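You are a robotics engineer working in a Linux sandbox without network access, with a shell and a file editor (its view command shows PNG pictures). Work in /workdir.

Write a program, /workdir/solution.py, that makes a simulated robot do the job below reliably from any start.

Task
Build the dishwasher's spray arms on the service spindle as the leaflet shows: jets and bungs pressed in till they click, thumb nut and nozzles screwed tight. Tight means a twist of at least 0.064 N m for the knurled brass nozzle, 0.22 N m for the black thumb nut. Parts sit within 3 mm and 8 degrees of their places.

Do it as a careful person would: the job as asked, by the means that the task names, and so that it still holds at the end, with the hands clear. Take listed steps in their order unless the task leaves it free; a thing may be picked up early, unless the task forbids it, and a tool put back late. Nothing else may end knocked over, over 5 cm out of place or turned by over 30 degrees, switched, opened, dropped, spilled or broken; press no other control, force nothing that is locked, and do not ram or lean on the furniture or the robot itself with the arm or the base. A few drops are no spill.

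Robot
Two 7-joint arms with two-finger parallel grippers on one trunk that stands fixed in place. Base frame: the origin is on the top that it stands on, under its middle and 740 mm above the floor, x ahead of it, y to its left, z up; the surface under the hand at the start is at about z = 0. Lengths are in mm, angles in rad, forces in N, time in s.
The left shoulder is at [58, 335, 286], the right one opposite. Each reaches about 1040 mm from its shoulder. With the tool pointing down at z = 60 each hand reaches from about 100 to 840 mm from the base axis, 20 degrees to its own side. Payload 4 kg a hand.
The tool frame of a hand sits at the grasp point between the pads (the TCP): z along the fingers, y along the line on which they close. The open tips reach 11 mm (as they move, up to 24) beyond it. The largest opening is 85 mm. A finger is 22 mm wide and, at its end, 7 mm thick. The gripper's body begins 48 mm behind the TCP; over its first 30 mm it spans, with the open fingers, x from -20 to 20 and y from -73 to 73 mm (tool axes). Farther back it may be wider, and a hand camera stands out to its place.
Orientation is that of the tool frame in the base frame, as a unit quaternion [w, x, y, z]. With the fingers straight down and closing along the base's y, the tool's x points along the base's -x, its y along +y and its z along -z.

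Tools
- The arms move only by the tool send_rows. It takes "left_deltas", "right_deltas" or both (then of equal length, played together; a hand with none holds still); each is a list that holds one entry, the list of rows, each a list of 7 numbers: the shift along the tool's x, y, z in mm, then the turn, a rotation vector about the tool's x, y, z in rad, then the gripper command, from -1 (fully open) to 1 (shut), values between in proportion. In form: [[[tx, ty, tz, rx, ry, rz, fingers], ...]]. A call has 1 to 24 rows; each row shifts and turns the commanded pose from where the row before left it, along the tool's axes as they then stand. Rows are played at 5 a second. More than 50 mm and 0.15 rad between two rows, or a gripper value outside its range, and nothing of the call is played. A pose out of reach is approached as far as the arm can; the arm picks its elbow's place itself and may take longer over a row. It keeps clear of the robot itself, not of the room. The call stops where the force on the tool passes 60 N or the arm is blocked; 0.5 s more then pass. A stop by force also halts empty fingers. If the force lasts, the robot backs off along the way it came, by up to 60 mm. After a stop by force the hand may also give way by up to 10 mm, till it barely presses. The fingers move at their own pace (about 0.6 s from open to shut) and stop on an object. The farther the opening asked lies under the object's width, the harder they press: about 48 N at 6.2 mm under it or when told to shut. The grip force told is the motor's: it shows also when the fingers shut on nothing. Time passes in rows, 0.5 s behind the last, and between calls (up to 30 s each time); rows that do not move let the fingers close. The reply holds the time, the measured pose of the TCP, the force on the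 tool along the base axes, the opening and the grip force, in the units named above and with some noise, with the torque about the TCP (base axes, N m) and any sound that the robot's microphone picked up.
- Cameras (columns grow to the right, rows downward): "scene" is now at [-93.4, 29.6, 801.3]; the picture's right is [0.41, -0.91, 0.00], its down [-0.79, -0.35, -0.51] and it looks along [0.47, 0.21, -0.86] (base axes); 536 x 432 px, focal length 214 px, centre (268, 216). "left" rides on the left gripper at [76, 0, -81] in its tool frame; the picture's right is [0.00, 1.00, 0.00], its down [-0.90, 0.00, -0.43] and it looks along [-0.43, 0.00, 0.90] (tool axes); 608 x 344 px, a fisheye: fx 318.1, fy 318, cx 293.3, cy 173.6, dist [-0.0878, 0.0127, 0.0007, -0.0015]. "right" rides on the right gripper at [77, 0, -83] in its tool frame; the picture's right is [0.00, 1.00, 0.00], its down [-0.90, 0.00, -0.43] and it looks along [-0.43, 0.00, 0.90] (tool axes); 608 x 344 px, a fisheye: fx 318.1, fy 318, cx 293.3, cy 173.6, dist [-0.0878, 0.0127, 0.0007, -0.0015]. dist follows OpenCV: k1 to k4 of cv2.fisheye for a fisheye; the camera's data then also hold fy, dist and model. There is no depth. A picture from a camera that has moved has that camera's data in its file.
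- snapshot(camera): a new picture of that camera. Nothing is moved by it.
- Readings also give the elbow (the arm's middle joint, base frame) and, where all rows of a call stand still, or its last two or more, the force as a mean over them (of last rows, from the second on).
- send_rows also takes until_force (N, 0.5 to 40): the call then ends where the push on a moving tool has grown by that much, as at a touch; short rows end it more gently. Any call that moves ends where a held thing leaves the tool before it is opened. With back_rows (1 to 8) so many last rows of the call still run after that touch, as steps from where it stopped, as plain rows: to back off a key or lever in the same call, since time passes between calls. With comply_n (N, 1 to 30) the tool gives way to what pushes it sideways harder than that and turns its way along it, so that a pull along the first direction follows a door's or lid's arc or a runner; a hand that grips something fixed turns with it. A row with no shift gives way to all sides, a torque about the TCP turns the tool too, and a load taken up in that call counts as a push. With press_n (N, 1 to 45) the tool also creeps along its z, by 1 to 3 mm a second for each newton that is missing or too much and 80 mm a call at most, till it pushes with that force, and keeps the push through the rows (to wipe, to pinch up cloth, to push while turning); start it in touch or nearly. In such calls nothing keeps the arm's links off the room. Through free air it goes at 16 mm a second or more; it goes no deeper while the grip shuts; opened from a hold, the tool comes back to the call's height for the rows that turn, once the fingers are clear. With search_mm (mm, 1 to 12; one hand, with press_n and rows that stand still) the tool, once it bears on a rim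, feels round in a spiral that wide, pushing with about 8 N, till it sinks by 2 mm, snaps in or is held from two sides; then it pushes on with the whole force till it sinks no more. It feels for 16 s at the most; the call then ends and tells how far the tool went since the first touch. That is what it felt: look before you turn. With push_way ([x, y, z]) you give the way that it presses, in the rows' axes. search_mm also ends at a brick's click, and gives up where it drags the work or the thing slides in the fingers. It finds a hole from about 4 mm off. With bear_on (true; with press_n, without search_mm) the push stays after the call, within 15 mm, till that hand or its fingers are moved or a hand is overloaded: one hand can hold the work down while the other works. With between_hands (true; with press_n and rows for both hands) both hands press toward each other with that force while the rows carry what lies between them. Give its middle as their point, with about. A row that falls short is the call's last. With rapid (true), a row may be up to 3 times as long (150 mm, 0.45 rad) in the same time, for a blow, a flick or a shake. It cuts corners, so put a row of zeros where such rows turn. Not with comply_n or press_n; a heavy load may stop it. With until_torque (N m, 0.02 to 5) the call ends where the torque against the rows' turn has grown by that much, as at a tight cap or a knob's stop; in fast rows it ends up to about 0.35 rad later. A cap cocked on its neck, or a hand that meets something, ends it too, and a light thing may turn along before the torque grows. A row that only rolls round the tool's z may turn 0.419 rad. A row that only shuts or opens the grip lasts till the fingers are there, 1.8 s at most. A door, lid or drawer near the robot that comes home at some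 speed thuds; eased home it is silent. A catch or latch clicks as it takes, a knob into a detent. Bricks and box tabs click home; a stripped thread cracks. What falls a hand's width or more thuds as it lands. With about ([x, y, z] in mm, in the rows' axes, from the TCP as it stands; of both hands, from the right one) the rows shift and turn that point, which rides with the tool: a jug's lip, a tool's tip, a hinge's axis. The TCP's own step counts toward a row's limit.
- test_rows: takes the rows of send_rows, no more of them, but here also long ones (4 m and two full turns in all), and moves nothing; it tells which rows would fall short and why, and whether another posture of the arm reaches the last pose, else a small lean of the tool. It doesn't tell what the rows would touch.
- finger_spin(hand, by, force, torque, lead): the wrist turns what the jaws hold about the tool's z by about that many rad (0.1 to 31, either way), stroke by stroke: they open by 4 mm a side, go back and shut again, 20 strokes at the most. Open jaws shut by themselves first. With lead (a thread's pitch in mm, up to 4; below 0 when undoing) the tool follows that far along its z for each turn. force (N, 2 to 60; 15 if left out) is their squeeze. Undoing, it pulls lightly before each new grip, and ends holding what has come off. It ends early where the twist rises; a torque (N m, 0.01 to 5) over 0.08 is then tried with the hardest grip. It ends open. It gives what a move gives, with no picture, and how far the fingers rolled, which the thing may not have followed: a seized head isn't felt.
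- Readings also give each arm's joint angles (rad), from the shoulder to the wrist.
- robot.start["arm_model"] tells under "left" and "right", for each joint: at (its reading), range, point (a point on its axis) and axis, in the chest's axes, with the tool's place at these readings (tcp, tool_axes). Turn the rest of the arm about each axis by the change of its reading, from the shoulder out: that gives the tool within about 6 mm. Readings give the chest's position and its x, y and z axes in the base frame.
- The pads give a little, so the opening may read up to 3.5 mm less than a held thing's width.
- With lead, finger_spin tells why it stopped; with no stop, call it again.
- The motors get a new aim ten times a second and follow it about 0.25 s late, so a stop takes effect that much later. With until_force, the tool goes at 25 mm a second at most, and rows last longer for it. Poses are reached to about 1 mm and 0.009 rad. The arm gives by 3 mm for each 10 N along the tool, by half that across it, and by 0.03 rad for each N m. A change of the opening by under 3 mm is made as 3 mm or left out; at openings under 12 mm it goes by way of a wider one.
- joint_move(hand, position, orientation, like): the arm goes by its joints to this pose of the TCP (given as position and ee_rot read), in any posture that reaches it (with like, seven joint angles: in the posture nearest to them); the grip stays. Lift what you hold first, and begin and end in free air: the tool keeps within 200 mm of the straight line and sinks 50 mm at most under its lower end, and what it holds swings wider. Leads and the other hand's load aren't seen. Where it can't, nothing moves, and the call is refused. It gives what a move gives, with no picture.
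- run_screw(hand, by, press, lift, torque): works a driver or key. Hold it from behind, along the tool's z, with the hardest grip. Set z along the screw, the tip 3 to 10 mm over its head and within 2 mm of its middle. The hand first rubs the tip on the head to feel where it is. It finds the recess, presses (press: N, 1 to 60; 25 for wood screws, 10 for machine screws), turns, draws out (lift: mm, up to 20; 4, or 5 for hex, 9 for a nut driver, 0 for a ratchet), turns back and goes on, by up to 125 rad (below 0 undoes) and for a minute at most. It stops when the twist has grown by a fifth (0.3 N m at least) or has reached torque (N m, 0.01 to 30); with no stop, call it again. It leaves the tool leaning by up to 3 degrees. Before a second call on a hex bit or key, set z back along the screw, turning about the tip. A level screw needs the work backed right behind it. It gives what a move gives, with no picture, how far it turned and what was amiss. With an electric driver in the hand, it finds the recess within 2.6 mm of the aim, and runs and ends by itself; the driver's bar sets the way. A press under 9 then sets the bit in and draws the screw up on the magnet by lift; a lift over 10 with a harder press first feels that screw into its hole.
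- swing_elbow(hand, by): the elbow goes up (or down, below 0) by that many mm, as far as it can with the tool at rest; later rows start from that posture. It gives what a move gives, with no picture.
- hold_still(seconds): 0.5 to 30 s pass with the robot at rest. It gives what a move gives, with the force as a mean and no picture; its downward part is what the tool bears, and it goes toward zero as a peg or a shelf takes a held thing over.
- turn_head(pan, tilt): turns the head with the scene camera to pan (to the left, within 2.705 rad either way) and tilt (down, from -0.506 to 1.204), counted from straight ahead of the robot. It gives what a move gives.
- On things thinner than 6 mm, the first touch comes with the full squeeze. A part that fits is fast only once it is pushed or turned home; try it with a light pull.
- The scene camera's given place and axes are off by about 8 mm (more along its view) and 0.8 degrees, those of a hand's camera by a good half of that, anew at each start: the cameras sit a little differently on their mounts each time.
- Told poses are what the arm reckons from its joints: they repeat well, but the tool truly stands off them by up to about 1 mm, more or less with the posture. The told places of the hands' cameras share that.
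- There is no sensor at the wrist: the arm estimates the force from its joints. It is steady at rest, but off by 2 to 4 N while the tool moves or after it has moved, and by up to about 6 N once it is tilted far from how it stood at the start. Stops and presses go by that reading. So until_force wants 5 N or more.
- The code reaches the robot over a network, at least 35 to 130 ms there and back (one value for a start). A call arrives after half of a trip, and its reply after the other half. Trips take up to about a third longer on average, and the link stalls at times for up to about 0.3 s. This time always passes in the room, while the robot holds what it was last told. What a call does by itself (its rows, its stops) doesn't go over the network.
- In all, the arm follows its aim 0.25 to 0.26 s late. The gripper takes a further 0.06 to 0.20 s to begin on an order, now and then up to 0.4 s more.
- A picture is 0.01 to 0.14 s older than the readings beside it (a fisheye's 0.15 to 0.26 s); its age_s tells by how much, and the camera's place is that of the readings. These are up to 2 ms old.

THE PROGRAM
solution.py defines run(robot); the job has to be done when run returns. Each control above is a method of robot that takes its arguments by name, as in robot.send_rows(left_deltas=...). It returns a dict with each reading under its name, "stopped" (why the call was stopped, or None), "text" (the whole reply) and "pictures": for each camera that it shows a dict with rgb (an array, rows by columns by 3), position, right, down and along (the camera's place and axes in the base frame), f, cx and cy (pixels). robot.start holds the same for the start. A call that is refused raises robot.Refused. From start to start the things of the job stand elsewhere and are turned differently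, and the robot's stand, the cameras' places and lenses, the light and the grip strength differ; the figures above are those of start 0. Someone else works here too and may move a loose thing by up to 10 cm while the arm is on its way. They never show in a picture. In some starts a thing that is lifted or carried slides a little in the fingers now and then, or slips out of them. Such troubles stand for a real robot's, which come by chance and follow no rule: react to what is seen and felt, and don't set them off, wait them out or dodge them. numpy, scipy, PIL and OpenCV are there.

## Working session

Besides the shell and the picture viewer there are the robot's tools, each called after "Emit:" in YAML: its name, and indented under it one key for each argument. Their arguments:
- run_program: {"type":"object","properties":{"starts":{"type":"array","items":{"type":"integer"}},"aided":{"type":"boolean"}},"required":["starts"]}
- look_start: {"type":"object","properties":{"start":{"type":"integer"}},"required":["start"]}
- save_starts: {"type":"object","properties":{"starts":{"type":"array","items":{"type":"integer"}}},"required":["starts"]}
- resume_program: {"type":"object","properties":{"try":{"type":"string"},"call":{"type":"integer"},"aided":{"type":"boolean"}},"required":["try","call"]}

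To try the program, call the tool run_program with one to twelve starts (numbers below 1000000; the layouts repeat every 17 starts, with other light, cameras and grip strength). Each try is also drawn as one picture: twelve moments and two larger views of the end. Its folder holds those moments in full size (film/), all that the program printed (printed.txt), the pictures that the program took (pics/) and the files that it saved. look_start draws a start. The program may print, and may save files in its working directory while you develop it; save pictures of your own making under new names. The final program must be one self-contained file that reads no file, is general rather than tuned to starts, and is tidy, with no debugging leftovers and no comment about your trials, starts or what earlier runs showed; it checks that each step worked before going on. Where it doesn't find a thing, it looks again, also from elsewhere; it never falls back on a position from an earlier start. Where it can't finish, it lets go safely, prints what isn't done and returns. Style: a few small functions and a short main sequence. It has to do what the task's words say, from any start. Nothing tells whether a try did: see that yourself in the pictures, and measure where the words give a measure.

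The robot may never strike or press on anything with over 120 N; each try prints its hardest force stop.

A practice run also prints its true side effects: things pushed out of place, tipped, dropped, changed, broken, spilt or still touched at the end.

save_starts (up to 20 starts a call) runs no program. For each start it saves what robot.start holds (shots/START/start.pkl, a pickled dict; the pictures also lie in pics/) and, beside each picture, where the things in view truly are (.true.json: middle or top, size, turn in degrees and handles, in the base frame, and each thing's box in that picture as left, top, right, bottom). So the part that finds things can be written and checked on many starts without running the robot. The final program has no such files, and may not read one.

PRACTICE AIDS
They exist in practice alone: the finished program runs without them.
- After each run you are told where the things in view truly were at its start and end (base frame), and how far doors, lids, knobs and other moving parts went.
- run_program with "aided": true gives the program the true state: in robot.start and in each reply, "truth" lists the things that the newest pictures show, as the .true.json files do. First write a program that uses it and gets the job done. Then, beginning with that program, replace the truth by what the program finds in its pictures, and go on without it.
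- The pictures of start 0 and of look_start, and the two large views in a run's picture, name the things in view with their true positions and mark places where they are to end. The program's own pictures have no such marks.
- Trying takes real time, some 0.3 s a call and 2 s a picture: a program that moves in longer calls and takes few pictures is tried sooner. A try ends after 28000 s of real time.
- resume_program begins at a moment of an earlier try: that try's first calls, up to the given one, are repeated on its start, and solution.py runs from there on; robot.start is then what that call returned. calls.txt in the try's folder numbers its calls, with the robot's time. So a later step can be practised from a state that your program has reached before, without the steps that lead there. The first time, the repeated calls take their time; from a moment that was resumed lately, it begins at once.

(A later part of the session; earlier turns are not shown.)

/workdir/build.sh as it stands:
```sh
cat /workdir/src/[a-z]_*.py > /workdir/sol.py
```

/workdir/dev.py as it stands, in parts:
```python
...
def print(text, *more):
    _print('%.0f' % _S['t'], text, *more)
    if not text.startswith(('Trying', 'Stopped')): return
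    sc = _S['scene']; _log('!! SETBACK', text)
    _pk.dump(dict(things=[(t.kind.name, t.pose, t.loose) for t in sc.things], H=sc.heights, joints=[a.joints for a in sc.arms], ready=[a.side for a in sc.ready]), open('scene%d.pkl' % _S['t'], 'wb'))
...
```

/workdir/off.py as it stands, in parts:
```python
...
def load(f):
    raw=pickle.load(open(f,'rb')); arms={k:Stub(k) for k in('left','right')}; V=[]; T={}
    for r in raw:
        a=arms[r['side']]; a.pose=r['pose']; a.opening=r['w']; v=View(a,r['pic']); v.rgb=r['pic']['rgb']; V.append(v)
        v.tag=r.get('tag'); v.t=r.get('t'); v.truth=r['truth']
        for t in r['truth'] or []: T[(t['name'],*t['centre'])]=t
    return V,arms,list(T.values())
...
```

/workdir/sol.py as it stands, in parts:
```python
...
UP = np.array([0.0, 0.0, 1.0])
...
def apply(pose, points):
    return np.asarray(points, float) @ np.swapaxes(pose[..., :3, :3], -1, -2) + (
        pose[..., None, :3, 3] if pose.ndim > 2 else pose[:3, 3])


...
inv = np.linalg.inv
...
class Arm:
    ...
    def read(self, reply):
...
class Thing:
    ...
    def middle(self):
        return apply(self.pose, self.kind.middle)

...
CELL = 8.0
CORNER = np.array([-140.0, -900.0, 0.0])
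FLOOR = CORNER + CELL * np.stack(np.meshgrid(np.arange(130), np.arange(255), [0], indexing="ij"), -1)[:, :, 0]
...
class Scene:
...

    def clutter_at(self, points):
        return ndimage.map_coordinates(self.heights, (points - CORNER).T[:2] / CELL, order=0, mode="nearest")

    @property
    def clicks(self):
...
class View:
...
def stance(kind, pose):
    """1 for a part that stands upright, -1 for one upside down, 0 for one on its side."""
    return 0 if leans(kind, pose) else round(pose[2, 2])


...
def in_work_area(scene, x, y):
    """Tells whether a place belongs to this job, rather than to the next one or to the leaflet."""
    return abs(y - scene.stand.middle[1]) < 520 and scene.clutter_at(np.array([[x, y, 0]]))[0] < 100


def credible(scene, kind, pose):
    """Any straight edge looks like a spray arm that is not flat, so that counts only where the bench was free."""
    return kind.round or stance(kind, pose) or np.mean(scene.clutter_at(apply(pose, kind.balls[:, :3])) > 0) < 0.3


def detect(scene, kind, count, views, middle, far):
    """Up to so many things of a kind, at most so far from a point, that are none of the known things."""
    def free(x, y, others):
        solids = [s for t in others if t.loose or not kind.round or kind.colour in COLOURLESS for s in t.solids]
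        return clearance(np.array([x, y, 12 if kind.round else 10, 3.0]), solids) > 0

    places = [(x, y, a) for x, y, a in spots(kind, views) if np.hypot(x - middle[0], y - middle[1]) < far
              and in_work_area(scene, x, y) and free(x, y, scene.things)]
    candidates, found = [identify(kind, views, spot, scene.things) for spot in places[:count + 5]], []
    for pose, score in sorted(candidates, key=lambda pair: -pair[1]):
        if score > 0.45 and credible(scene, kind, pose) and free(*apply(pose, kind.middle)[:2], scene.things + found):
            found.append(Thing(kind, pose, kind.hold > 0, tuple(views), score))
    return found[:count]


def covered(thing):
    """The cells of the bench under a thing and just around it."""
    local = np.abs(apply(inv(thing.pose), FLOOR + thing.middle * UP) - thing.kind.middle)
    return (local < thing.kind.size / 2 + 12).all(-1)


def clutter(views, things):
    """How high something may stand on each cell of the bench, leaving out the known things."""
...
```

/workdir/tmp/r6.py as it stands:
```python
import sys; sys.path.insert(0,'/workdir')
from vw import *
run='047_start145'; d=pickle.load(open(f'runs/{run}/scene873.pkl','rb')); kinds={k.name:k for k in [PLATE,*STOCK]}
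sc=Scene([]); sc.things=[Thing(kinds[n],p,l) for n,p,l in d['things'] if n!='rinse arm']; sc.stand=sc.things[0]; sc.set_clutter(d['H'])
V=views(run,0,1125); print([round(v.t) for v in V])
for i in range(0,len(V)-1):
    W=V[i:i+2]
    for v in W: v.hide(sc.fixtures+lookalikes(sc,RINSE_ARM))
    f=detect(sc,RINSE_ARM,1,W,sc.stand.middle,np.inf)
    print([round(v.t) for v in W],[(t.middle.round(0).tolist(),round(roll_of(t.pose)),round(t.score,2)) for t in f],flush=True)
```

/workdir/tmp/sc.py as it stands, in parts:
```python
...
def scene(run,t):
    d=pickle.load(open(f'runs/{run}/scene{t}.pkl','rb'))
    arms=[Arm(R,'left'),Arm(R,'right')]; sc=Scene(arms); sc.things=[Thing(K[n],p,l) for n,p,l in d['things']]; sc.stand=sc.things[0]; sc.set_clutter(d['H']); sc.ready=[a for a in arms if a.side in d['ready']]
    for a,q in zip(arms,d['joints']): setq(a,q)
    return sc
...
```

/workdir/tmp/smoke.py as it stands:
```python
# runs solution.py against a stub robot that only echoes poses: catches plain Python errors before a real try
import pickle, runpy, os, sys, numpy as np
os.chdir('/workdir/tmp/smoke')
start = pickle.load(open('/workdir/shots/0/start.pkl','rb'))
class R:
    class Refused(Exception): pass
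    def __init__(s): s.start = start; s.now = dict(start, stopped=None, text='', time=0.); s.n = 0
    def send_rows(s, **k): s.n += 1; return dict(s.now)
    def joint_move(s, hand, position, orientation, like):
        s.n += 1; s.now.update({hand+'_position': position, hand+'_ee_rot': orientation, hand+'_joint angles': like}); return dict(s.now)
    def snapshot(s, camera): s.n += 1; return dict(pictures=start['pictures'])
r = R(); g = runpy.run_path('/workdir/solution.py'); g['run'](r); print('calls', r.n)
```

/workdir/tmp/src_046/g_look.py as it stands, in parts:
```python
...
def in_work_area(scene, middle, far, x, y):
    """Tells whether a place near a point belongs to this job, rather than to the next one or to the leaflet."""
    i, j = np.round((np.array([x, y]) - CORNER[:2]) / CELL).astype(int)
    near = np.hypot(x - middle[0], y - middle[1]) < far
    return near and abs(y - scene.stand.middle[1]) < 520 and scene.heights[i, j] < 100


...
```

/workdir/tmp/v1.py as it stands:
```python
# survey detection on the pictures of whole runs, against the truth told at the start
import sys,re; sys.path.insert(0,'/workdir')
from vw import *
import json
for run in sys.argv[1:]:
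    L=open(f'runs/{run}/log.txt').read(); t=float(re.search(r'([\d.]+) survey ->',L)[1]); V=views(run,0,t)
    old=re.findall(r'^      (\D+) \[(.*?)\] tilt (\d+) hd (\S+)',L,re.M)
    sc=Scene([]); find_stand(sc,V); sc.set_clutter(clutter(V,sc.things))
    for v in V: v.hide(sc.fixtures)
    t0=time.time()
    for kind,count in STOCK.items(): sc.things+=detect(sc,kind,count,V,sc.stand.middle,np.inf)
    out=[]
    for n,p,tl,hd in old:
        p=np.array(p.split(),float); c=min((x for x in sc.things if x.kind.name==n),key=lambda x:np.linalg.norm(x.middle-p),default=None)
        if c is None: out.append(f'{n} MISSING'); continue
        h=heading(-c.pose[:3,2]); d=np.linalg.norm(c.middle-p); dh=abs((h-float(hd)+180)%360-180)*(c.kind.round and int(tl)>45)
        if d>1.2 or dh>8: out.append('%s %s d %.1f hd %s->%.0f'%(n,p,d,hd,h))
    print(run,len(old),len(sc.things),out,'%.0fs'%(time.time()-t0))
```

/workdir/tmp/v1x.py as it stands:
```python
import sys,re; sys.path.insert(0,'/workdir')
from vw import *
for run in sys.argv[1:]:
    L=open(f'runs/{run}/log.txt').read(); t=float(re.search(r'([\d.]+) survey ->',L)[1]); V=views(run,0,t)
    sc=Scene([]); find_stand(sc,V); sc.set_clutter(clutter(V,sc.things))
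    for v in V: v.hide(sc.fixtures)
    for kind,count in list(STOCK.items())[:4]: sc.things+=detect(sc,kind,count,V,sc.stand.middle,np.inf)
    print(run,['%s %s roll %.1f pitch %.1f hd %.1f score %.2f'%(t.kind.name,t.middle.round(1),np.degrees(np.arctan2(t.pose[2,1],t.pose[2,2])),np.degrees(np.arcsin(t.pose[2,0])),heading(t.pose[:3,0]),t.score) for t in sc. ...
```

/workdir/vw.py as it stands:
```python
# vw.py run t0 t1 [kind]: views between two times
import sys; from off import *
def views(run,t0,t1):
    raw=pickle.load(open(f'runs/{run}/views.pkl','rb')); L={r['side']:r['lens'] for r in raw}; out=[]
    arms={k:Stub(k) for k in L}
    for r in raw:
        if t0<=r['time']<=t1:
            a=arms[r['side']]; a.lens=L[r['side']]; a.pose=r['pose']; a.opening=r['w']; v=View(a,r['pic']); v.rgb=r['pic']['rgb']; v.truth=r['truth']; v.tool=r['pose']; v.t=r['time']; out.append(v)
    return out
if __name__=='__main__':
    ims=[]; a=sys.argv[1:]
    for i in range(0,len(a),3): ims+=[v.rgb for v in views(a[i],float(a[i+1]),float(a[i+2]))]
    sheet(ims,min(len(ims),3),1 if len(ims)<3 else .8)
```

View /workdir/tmp/false.png

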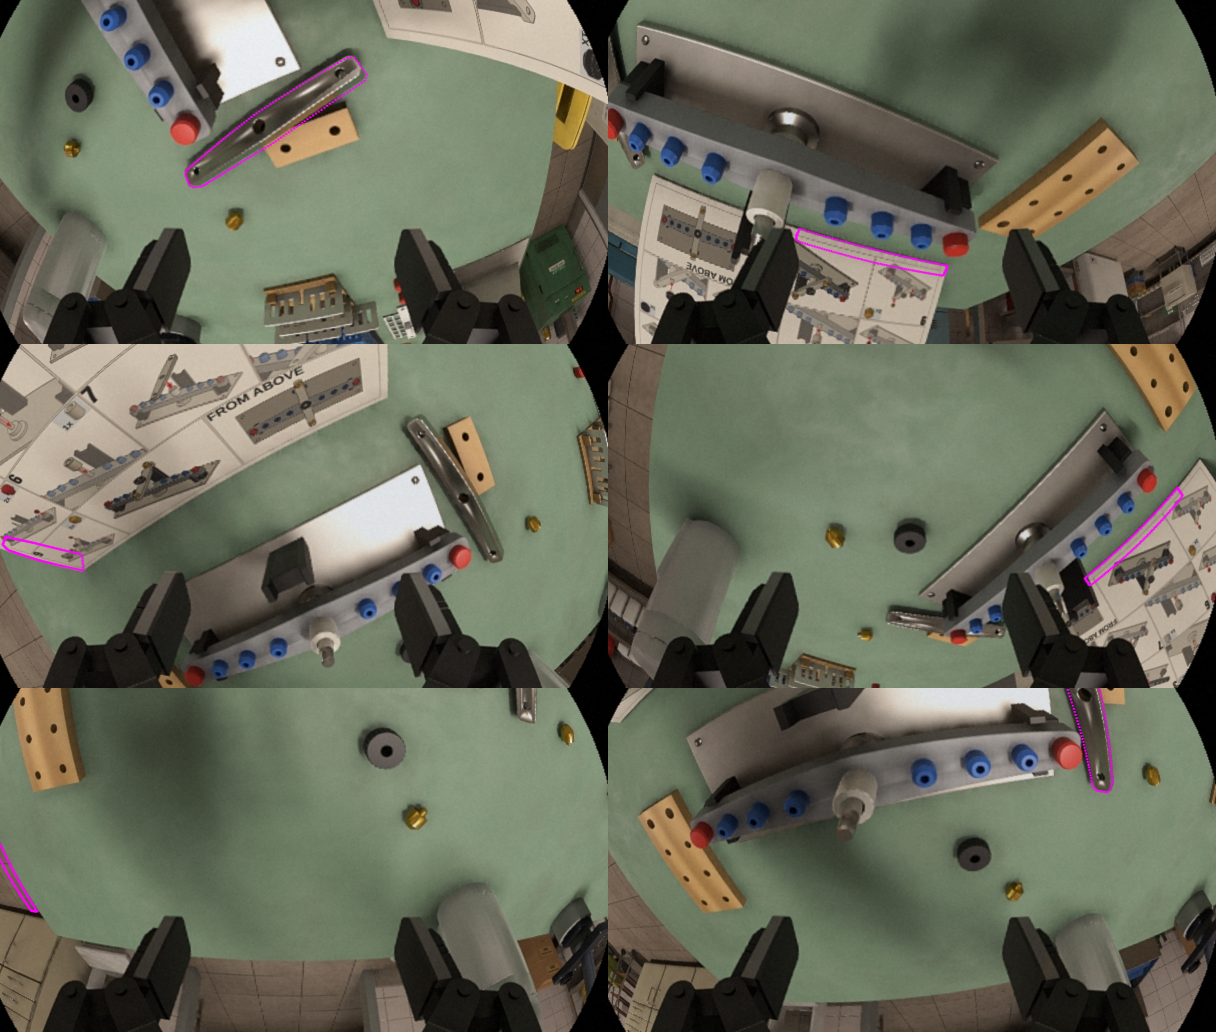

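```bash
cd /workdir && python3 - <<'E'
import glob
def sub(old,new,n=1):
    hits=[p for p in sorted(glob.glob('src/*.py')) if old in open(p).read()]
    assert len(hits)==1 and open(hits[0]).read().count(old)==n,(old,hits)
    s=open(hits[0]).read(); open(hits[0],'w').write(s.replace(old,new))
sub('''    def clutter_at(self, points):
        return ndimage.map_coordinates(self.heights, (points - CORNER).T[:2] / CELL, order=0, mode="nearest")

''','')
sub('''    return abs(y - scene.stand.middle[1]) < 520 and scene.clutter_at(np.array([[x, y, 0]]))[0] < 100
''','''    i, j = np.round((np.array([x, y]) - CORNER[:2]) / CELL).astype(int)
    return abs(y - scene.stand.middle[1]) < 520 and scene.heights[i, j] < 100
''')
cov='''def covered(thing):
    """The cells of the bench under a thing and just around it."""
    local = np.abs(apply(inv(thing.pose), FLOOR + thing.middle * UP) - thing.kind.middle)
    return (local < thing.kind.size / 2 + 12).all(-1)


'''
sub(cov,'')
sub('''def credible(scene, kind, pose):
    """Any straight edge looks like a spray arm that is not flat, so that counts only where the bench was free."""
    return kind.round or stance(kind, pose) or np.mean(scene.clutter_at(apply(pose, kind.balls[:, :3])) > 0) < 0.3
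''',cov+'''def credible(scene, thing):
    """Any straight edge looks like a spray arm that is not flat, so that counts only where the bench was free."""
    return thing.kind.round or stance(thing.kind, thing.pose) or np.mean(scene.heights[covered(thing)] > 0) < 0.15
''')
sub('''        if score > 0.45 and credible(scene, kind, pose) and free(*apply(pose, kind.middle)[:2], scene.things + found):
            found.append(Thing(kind, pose, kind.hold > 0, tuple(views), score))
''','''        thing = Thing(kind, pose, kind.hold > 0, tuple(views), score)
        if score > 0.45 and credible(scene, thing) and free(*thing.middle[:2], scene.things + found):
            found.append(thing)
''')
E
sh build.sh; awk 'length>120' sol.py; grep -n "def in_work_area" -A36 sol.py
(timeout 560 python3 tmp/r6.py > tmp/r6.txt 2>&1 & timeout 560 python3 tmp/v1.py $(ls runs | grep -E '^(045_|037_)') > tmp/v1a.txt 2>&1; wait); cat tmp/r6.txt tmp/v1a.txt
```

```text
962:def in_work_area(scene, x, y):
963-    """Tells whether a place belongs to this job, rather than to the next one or to the leaflet."""
964-    i, j = np.round((np.array([x, y]) - CORNER[:2]) / CELL).astype(int)
965-    return abs(y - scene.stand.middle[1]) < 520 and scene.heights[i, j] < 100
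966-
967-
968-def covered(thing):
969-    """The cells of the bench under a thing and just around it."""
970-    local = np.abs(apply(inv(thing.pose), FLOOR + thing.middle * UP) - thing.kind.middle)
971-    return (local < thing.kind.size / 2 + 12).all(-1)
972-
973-
974-def credible(scene, thing):
975-    """Any straight edge looks like a spray arm that is not flat, so that counts only where the bench was free."""
976-    return thing.kind.round or stance(thing.kind, thing.pose) or np.mean(scene.heights[covered(thing)] > 0) < 0.15
977-
978-
979-def detect(scene, kind, count, views, middle, far):
980-    """Up to so many things of a kind, at most so far from a point, that are none of the known things."""
981-    def free(x, y, others):
982-        solids = [s for t in others if t.loose or not kind.round or kind.colour in COLOURLESS for s in t.solids]
983-        return clearance(np.array([x, y, 12 if kind.round else 10, 3.0]), solids) > 0
984-
985-    places = [(x, y, a) for x, y, a in spots(kind, views) if np.hypot(x - middle[0], y - middle[1]) < far
986-              and in_work_area(scene, x, y) and free(x, y, scene.things)]
987-    candidates, found = [identify(kind, views, spot, scene.things) for spot in places[:count + 5]], []
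988-    for pose, score in sorted(candidates, key=lambda pair: -pair[1]):
989-        thing = Thing(kind, pose, kind.hold > 0, tuple(views), score)
990-        if score > 0.45 and credible(scene, thing) and free(*thing.middle[:2], scene.things + found):
991-            found.append(thing)
992-    return found[:count]
993-
994-
995-def clutter(views, things):
996-    """How high something may stand on each cell of the bench, leaving out the known things."""
997-    benches = {view: cv2.erode(np.uint8((cv2.blur(view.share("any"), (3, 3)) < 0.3) * view.seen), np.ones((5, 5)))
998-               for view in views}
[836, 843, 850, 856, 864, 873, 881, 889, 896, 904, 914, 920, 926, 933, 946, 959, 963, 971, 980, 989, 994, 1002, 1009, 1016, 1021, 1029, 1036, 1046, 1053, 1061, 1069, 1078, 1085, 1098, 1106, 1116, 1125]
[836, 843] [([423.0, 374.0, 14.0], 45, np.float64(0.52))]
[843, 850] [([423.0, 374.0, 14.0], 45, np.float64(0.53))]
[850, 856] [([421.0, 378.0, 15.0], 45, np.float64(0.51))]
[856, 864] [([423.0, 367.0, 13.0], 90, np.float64(0.67))]
[864, 873] [([419.0, 377.0, 7.0], 0, np.float64(0.72))]
[873, 881] [([419.0, 377.0, 7.0], 0, np.float64(0.72))]
[881, 889] [([397.0, 371.0, 14.0], 45, np.float64(0.51))]
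[889, 896] []
[896, 904] [([420.0, 377.0, 7.0], 0, np.float64(0.7))]
[904, 914] [([420.0, 377.0, 7.0], 0, np.float64(0.7))]
[914, 920] []
[920, 926] [([423.0, 377.0, 14.0], 45, np.float64(0.56))]
[926, 933] [([423.0, 377.0, 14.0], 45, np.float64(0.57))]
[933, 946] [([423.0, 378.0, 7.0], 0, np.float64(0.64))]
[946, 959] [([423.0, 378.0, 7.0], 0, np.float64(0.63))]
[959, 963] []
[963, 971] []
[971, 980] [([420.0, 376.0, 14.0], 45, np.float64(0.51))]
[980, 989] []
[989, 994] [([375.0, 368.0, 14.0], 45, np.float64(0.53))]
[994, 1002] [([422.0, 377.0, 14.0], 45, np.float64(0.53))]
[1002, 1009] [([421.0, 377.0, 14.0], 45, np.float64(0.52))]
[1009, 1016] [([420.0, 375.0, 14.0], 45, np.float64(0.51))]
[1016, 1021] [([420.0, 376.0, 14.0], 45, np.float64(0.6))]
[1021, 1029] []
[1029, 1036] []
[1036, 1046] []
[1046, 1053] []
[1053, 1061] []
[1061, 1069] [([423.0, 367.0, 13.0], 90, np.float64(0.75))]
[1069, 1078] [([421.0, 378.0, 7.0], 180, np.float64(0.85))]
[1078, 1085] [([425.0, 367.0, 14.0], 90, np.float64(0.88))]
[1085, 1098] []
[1098, 1106] []
[1106, 1116] []
[1116, 1125] []
037_start100 18 18 [] 17s
037_start101 18 18 [] 19s
037_start102 18 18 ['thumb nut [182.7 152.3   9. ] d 1.2 hd -172.7->-15'] 17s
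037_start103 18 18 [] 18s
037_start104 18 18 [] 17s
037_start105 18 18 [] 18s
037_start106 18 18 ['wash arm [140.2 134.9   9.3] d 9.5 hd 6.4->-174'] 17s
037_start107 18 18 ['jet [173.  270.3   8. ] d 2.9 hd -31.2->150'] 19s
037_start108 18 18 [] 15s
037_start109 18 18 ['nozzle [  99.5 -163.3    9.4] d 1.2 hd 35.6->-143'] 18s
037_start110 18 18 [] 18s
037_start111 18 18 [] 14s
045_start136 18 18 [] 16s
045_start137 18 18 [] 17s
045_start138 18 18 [] 16s
045_start139 18 18 ['jet [233.7 303.9  10.7] d 2.9 hd 125.7->122'] 18s
045_start140 18 18 [] 17s
045_start141 18 18 ['jet [172.9 271.8   8. ] d 2.8 hd -30.5->150'] 17s
045_start142 18 18 [] 15s
045_start143 18 18 [] 17s
```

```bash
cd /workdir && python3 tmp/v1x.py 037_start106 && python3 - <<'E'
import pickle,glob,json
raw=pickle.load(open('/workdir/runs/037_start106/views.pkl','rb'))
print('truth in run:',next(([t['centre'] for t in r['truth'] if 'wash' in t['name']] for r in raw if r['truth'] and any('wash' in t['name'] for t in r['truth'])),None))
for f in sorted(glob.glob('/workdir/shots/4/**/*.true.json',recursive=True)):
    d=json.load(open(f)); d=d if isinstance(d,list) else d.get('things',d)
    print(f,[t for t in d if 'wash' in str(t)][:1])
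E
sh build.sh && cp sol.py solution.py && python3 tmp/smoke.py | tail -5; awk 'length>120' solution.py; grep -nE "open\(|pickle|truth|harness" solution.py; grep -c partial solution.py; tail -14 solution.py
```

```text
037_start106 ['wash arm [149.5 135.8  10.8] roll 0.0 pitch -0.2 hd 6.7 score 0.68', 'rinse arm [ 221.1 -163.8    7. ] roll -0.0 pitch -0.1 hd -82.6 score 0.89']
truth in run: None
/workdir/shots/4/pics/000_left.true.json [{'name': 'grey wash arm', 'centre': [150.0, 137.0, 11.0], 'size': [324.0, 41.0, 22.0], 'yaw': 7.0, 'tilt': 0, 'foot_top_z': [0.0, 22.0], 'box': [31, -143, 196, 60]}]
/workdir/shots/4/pics/000_right.true.json [{'name': 'grey wash arm', 'centre': [150.0, 137.0, 11.0], 'size': [324.0, 41.0, 22.0], 'yaw': 7.0, 'tilt': 0, 'foot_top_z': [0.0, 22.0], 'box': [356, -149, 471, 60]}]
/workdir/shots/4/pics/000_scene.true.json [{'name': 'grey wash arm', 'centre': [150.0, 137.0, 11.0], 'size': [324.0, 41.0, 22.0], 'yaw': 7.0, 'tilt': 0, 'foot_top_z': [0.0, 22.0], 'box': [241, 201, 252, 281]}]
Trying again, as a bung is not to be found.
Trying again, as a bung is not to be found.
Trying again, as a bung is not to be found.
Stopped, as a bung is not to be found. Not done: bearing ring, wash arm, jet, jet, jet, jet, jet, jet, bung, bung, spacer sleeve, rinse arm, thumb nut, nozzle, nozzle
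calls 1439
5


def run(robot):
    scene, todo = Scene([Arm(robot, "left"), Arm(robot, "right")]), leaflet()
    try:
        survey(scene)
        for seat in {seat.kind: seat for seat in todo}.values():
            persist(scene, seat, clear_stand)
        while todo:
            persist(scene, todo[0], fit_part)
            todo.pop(0)
    except Setback as setback:
        print(f"Stopped, as {setback}. Not done:", ", ".join(seat.kind.name for seat in todo))
    withdraw(scene)
```

```bash
cd /workdir && cp solution.py tmp/solution_048.py && rm -rf tmp/src_048 && cp -r src tmp/src_048 && df -h /workdir | tail -1
```

```text
/dev/vda        252G  8.7G   73G  11% /
```

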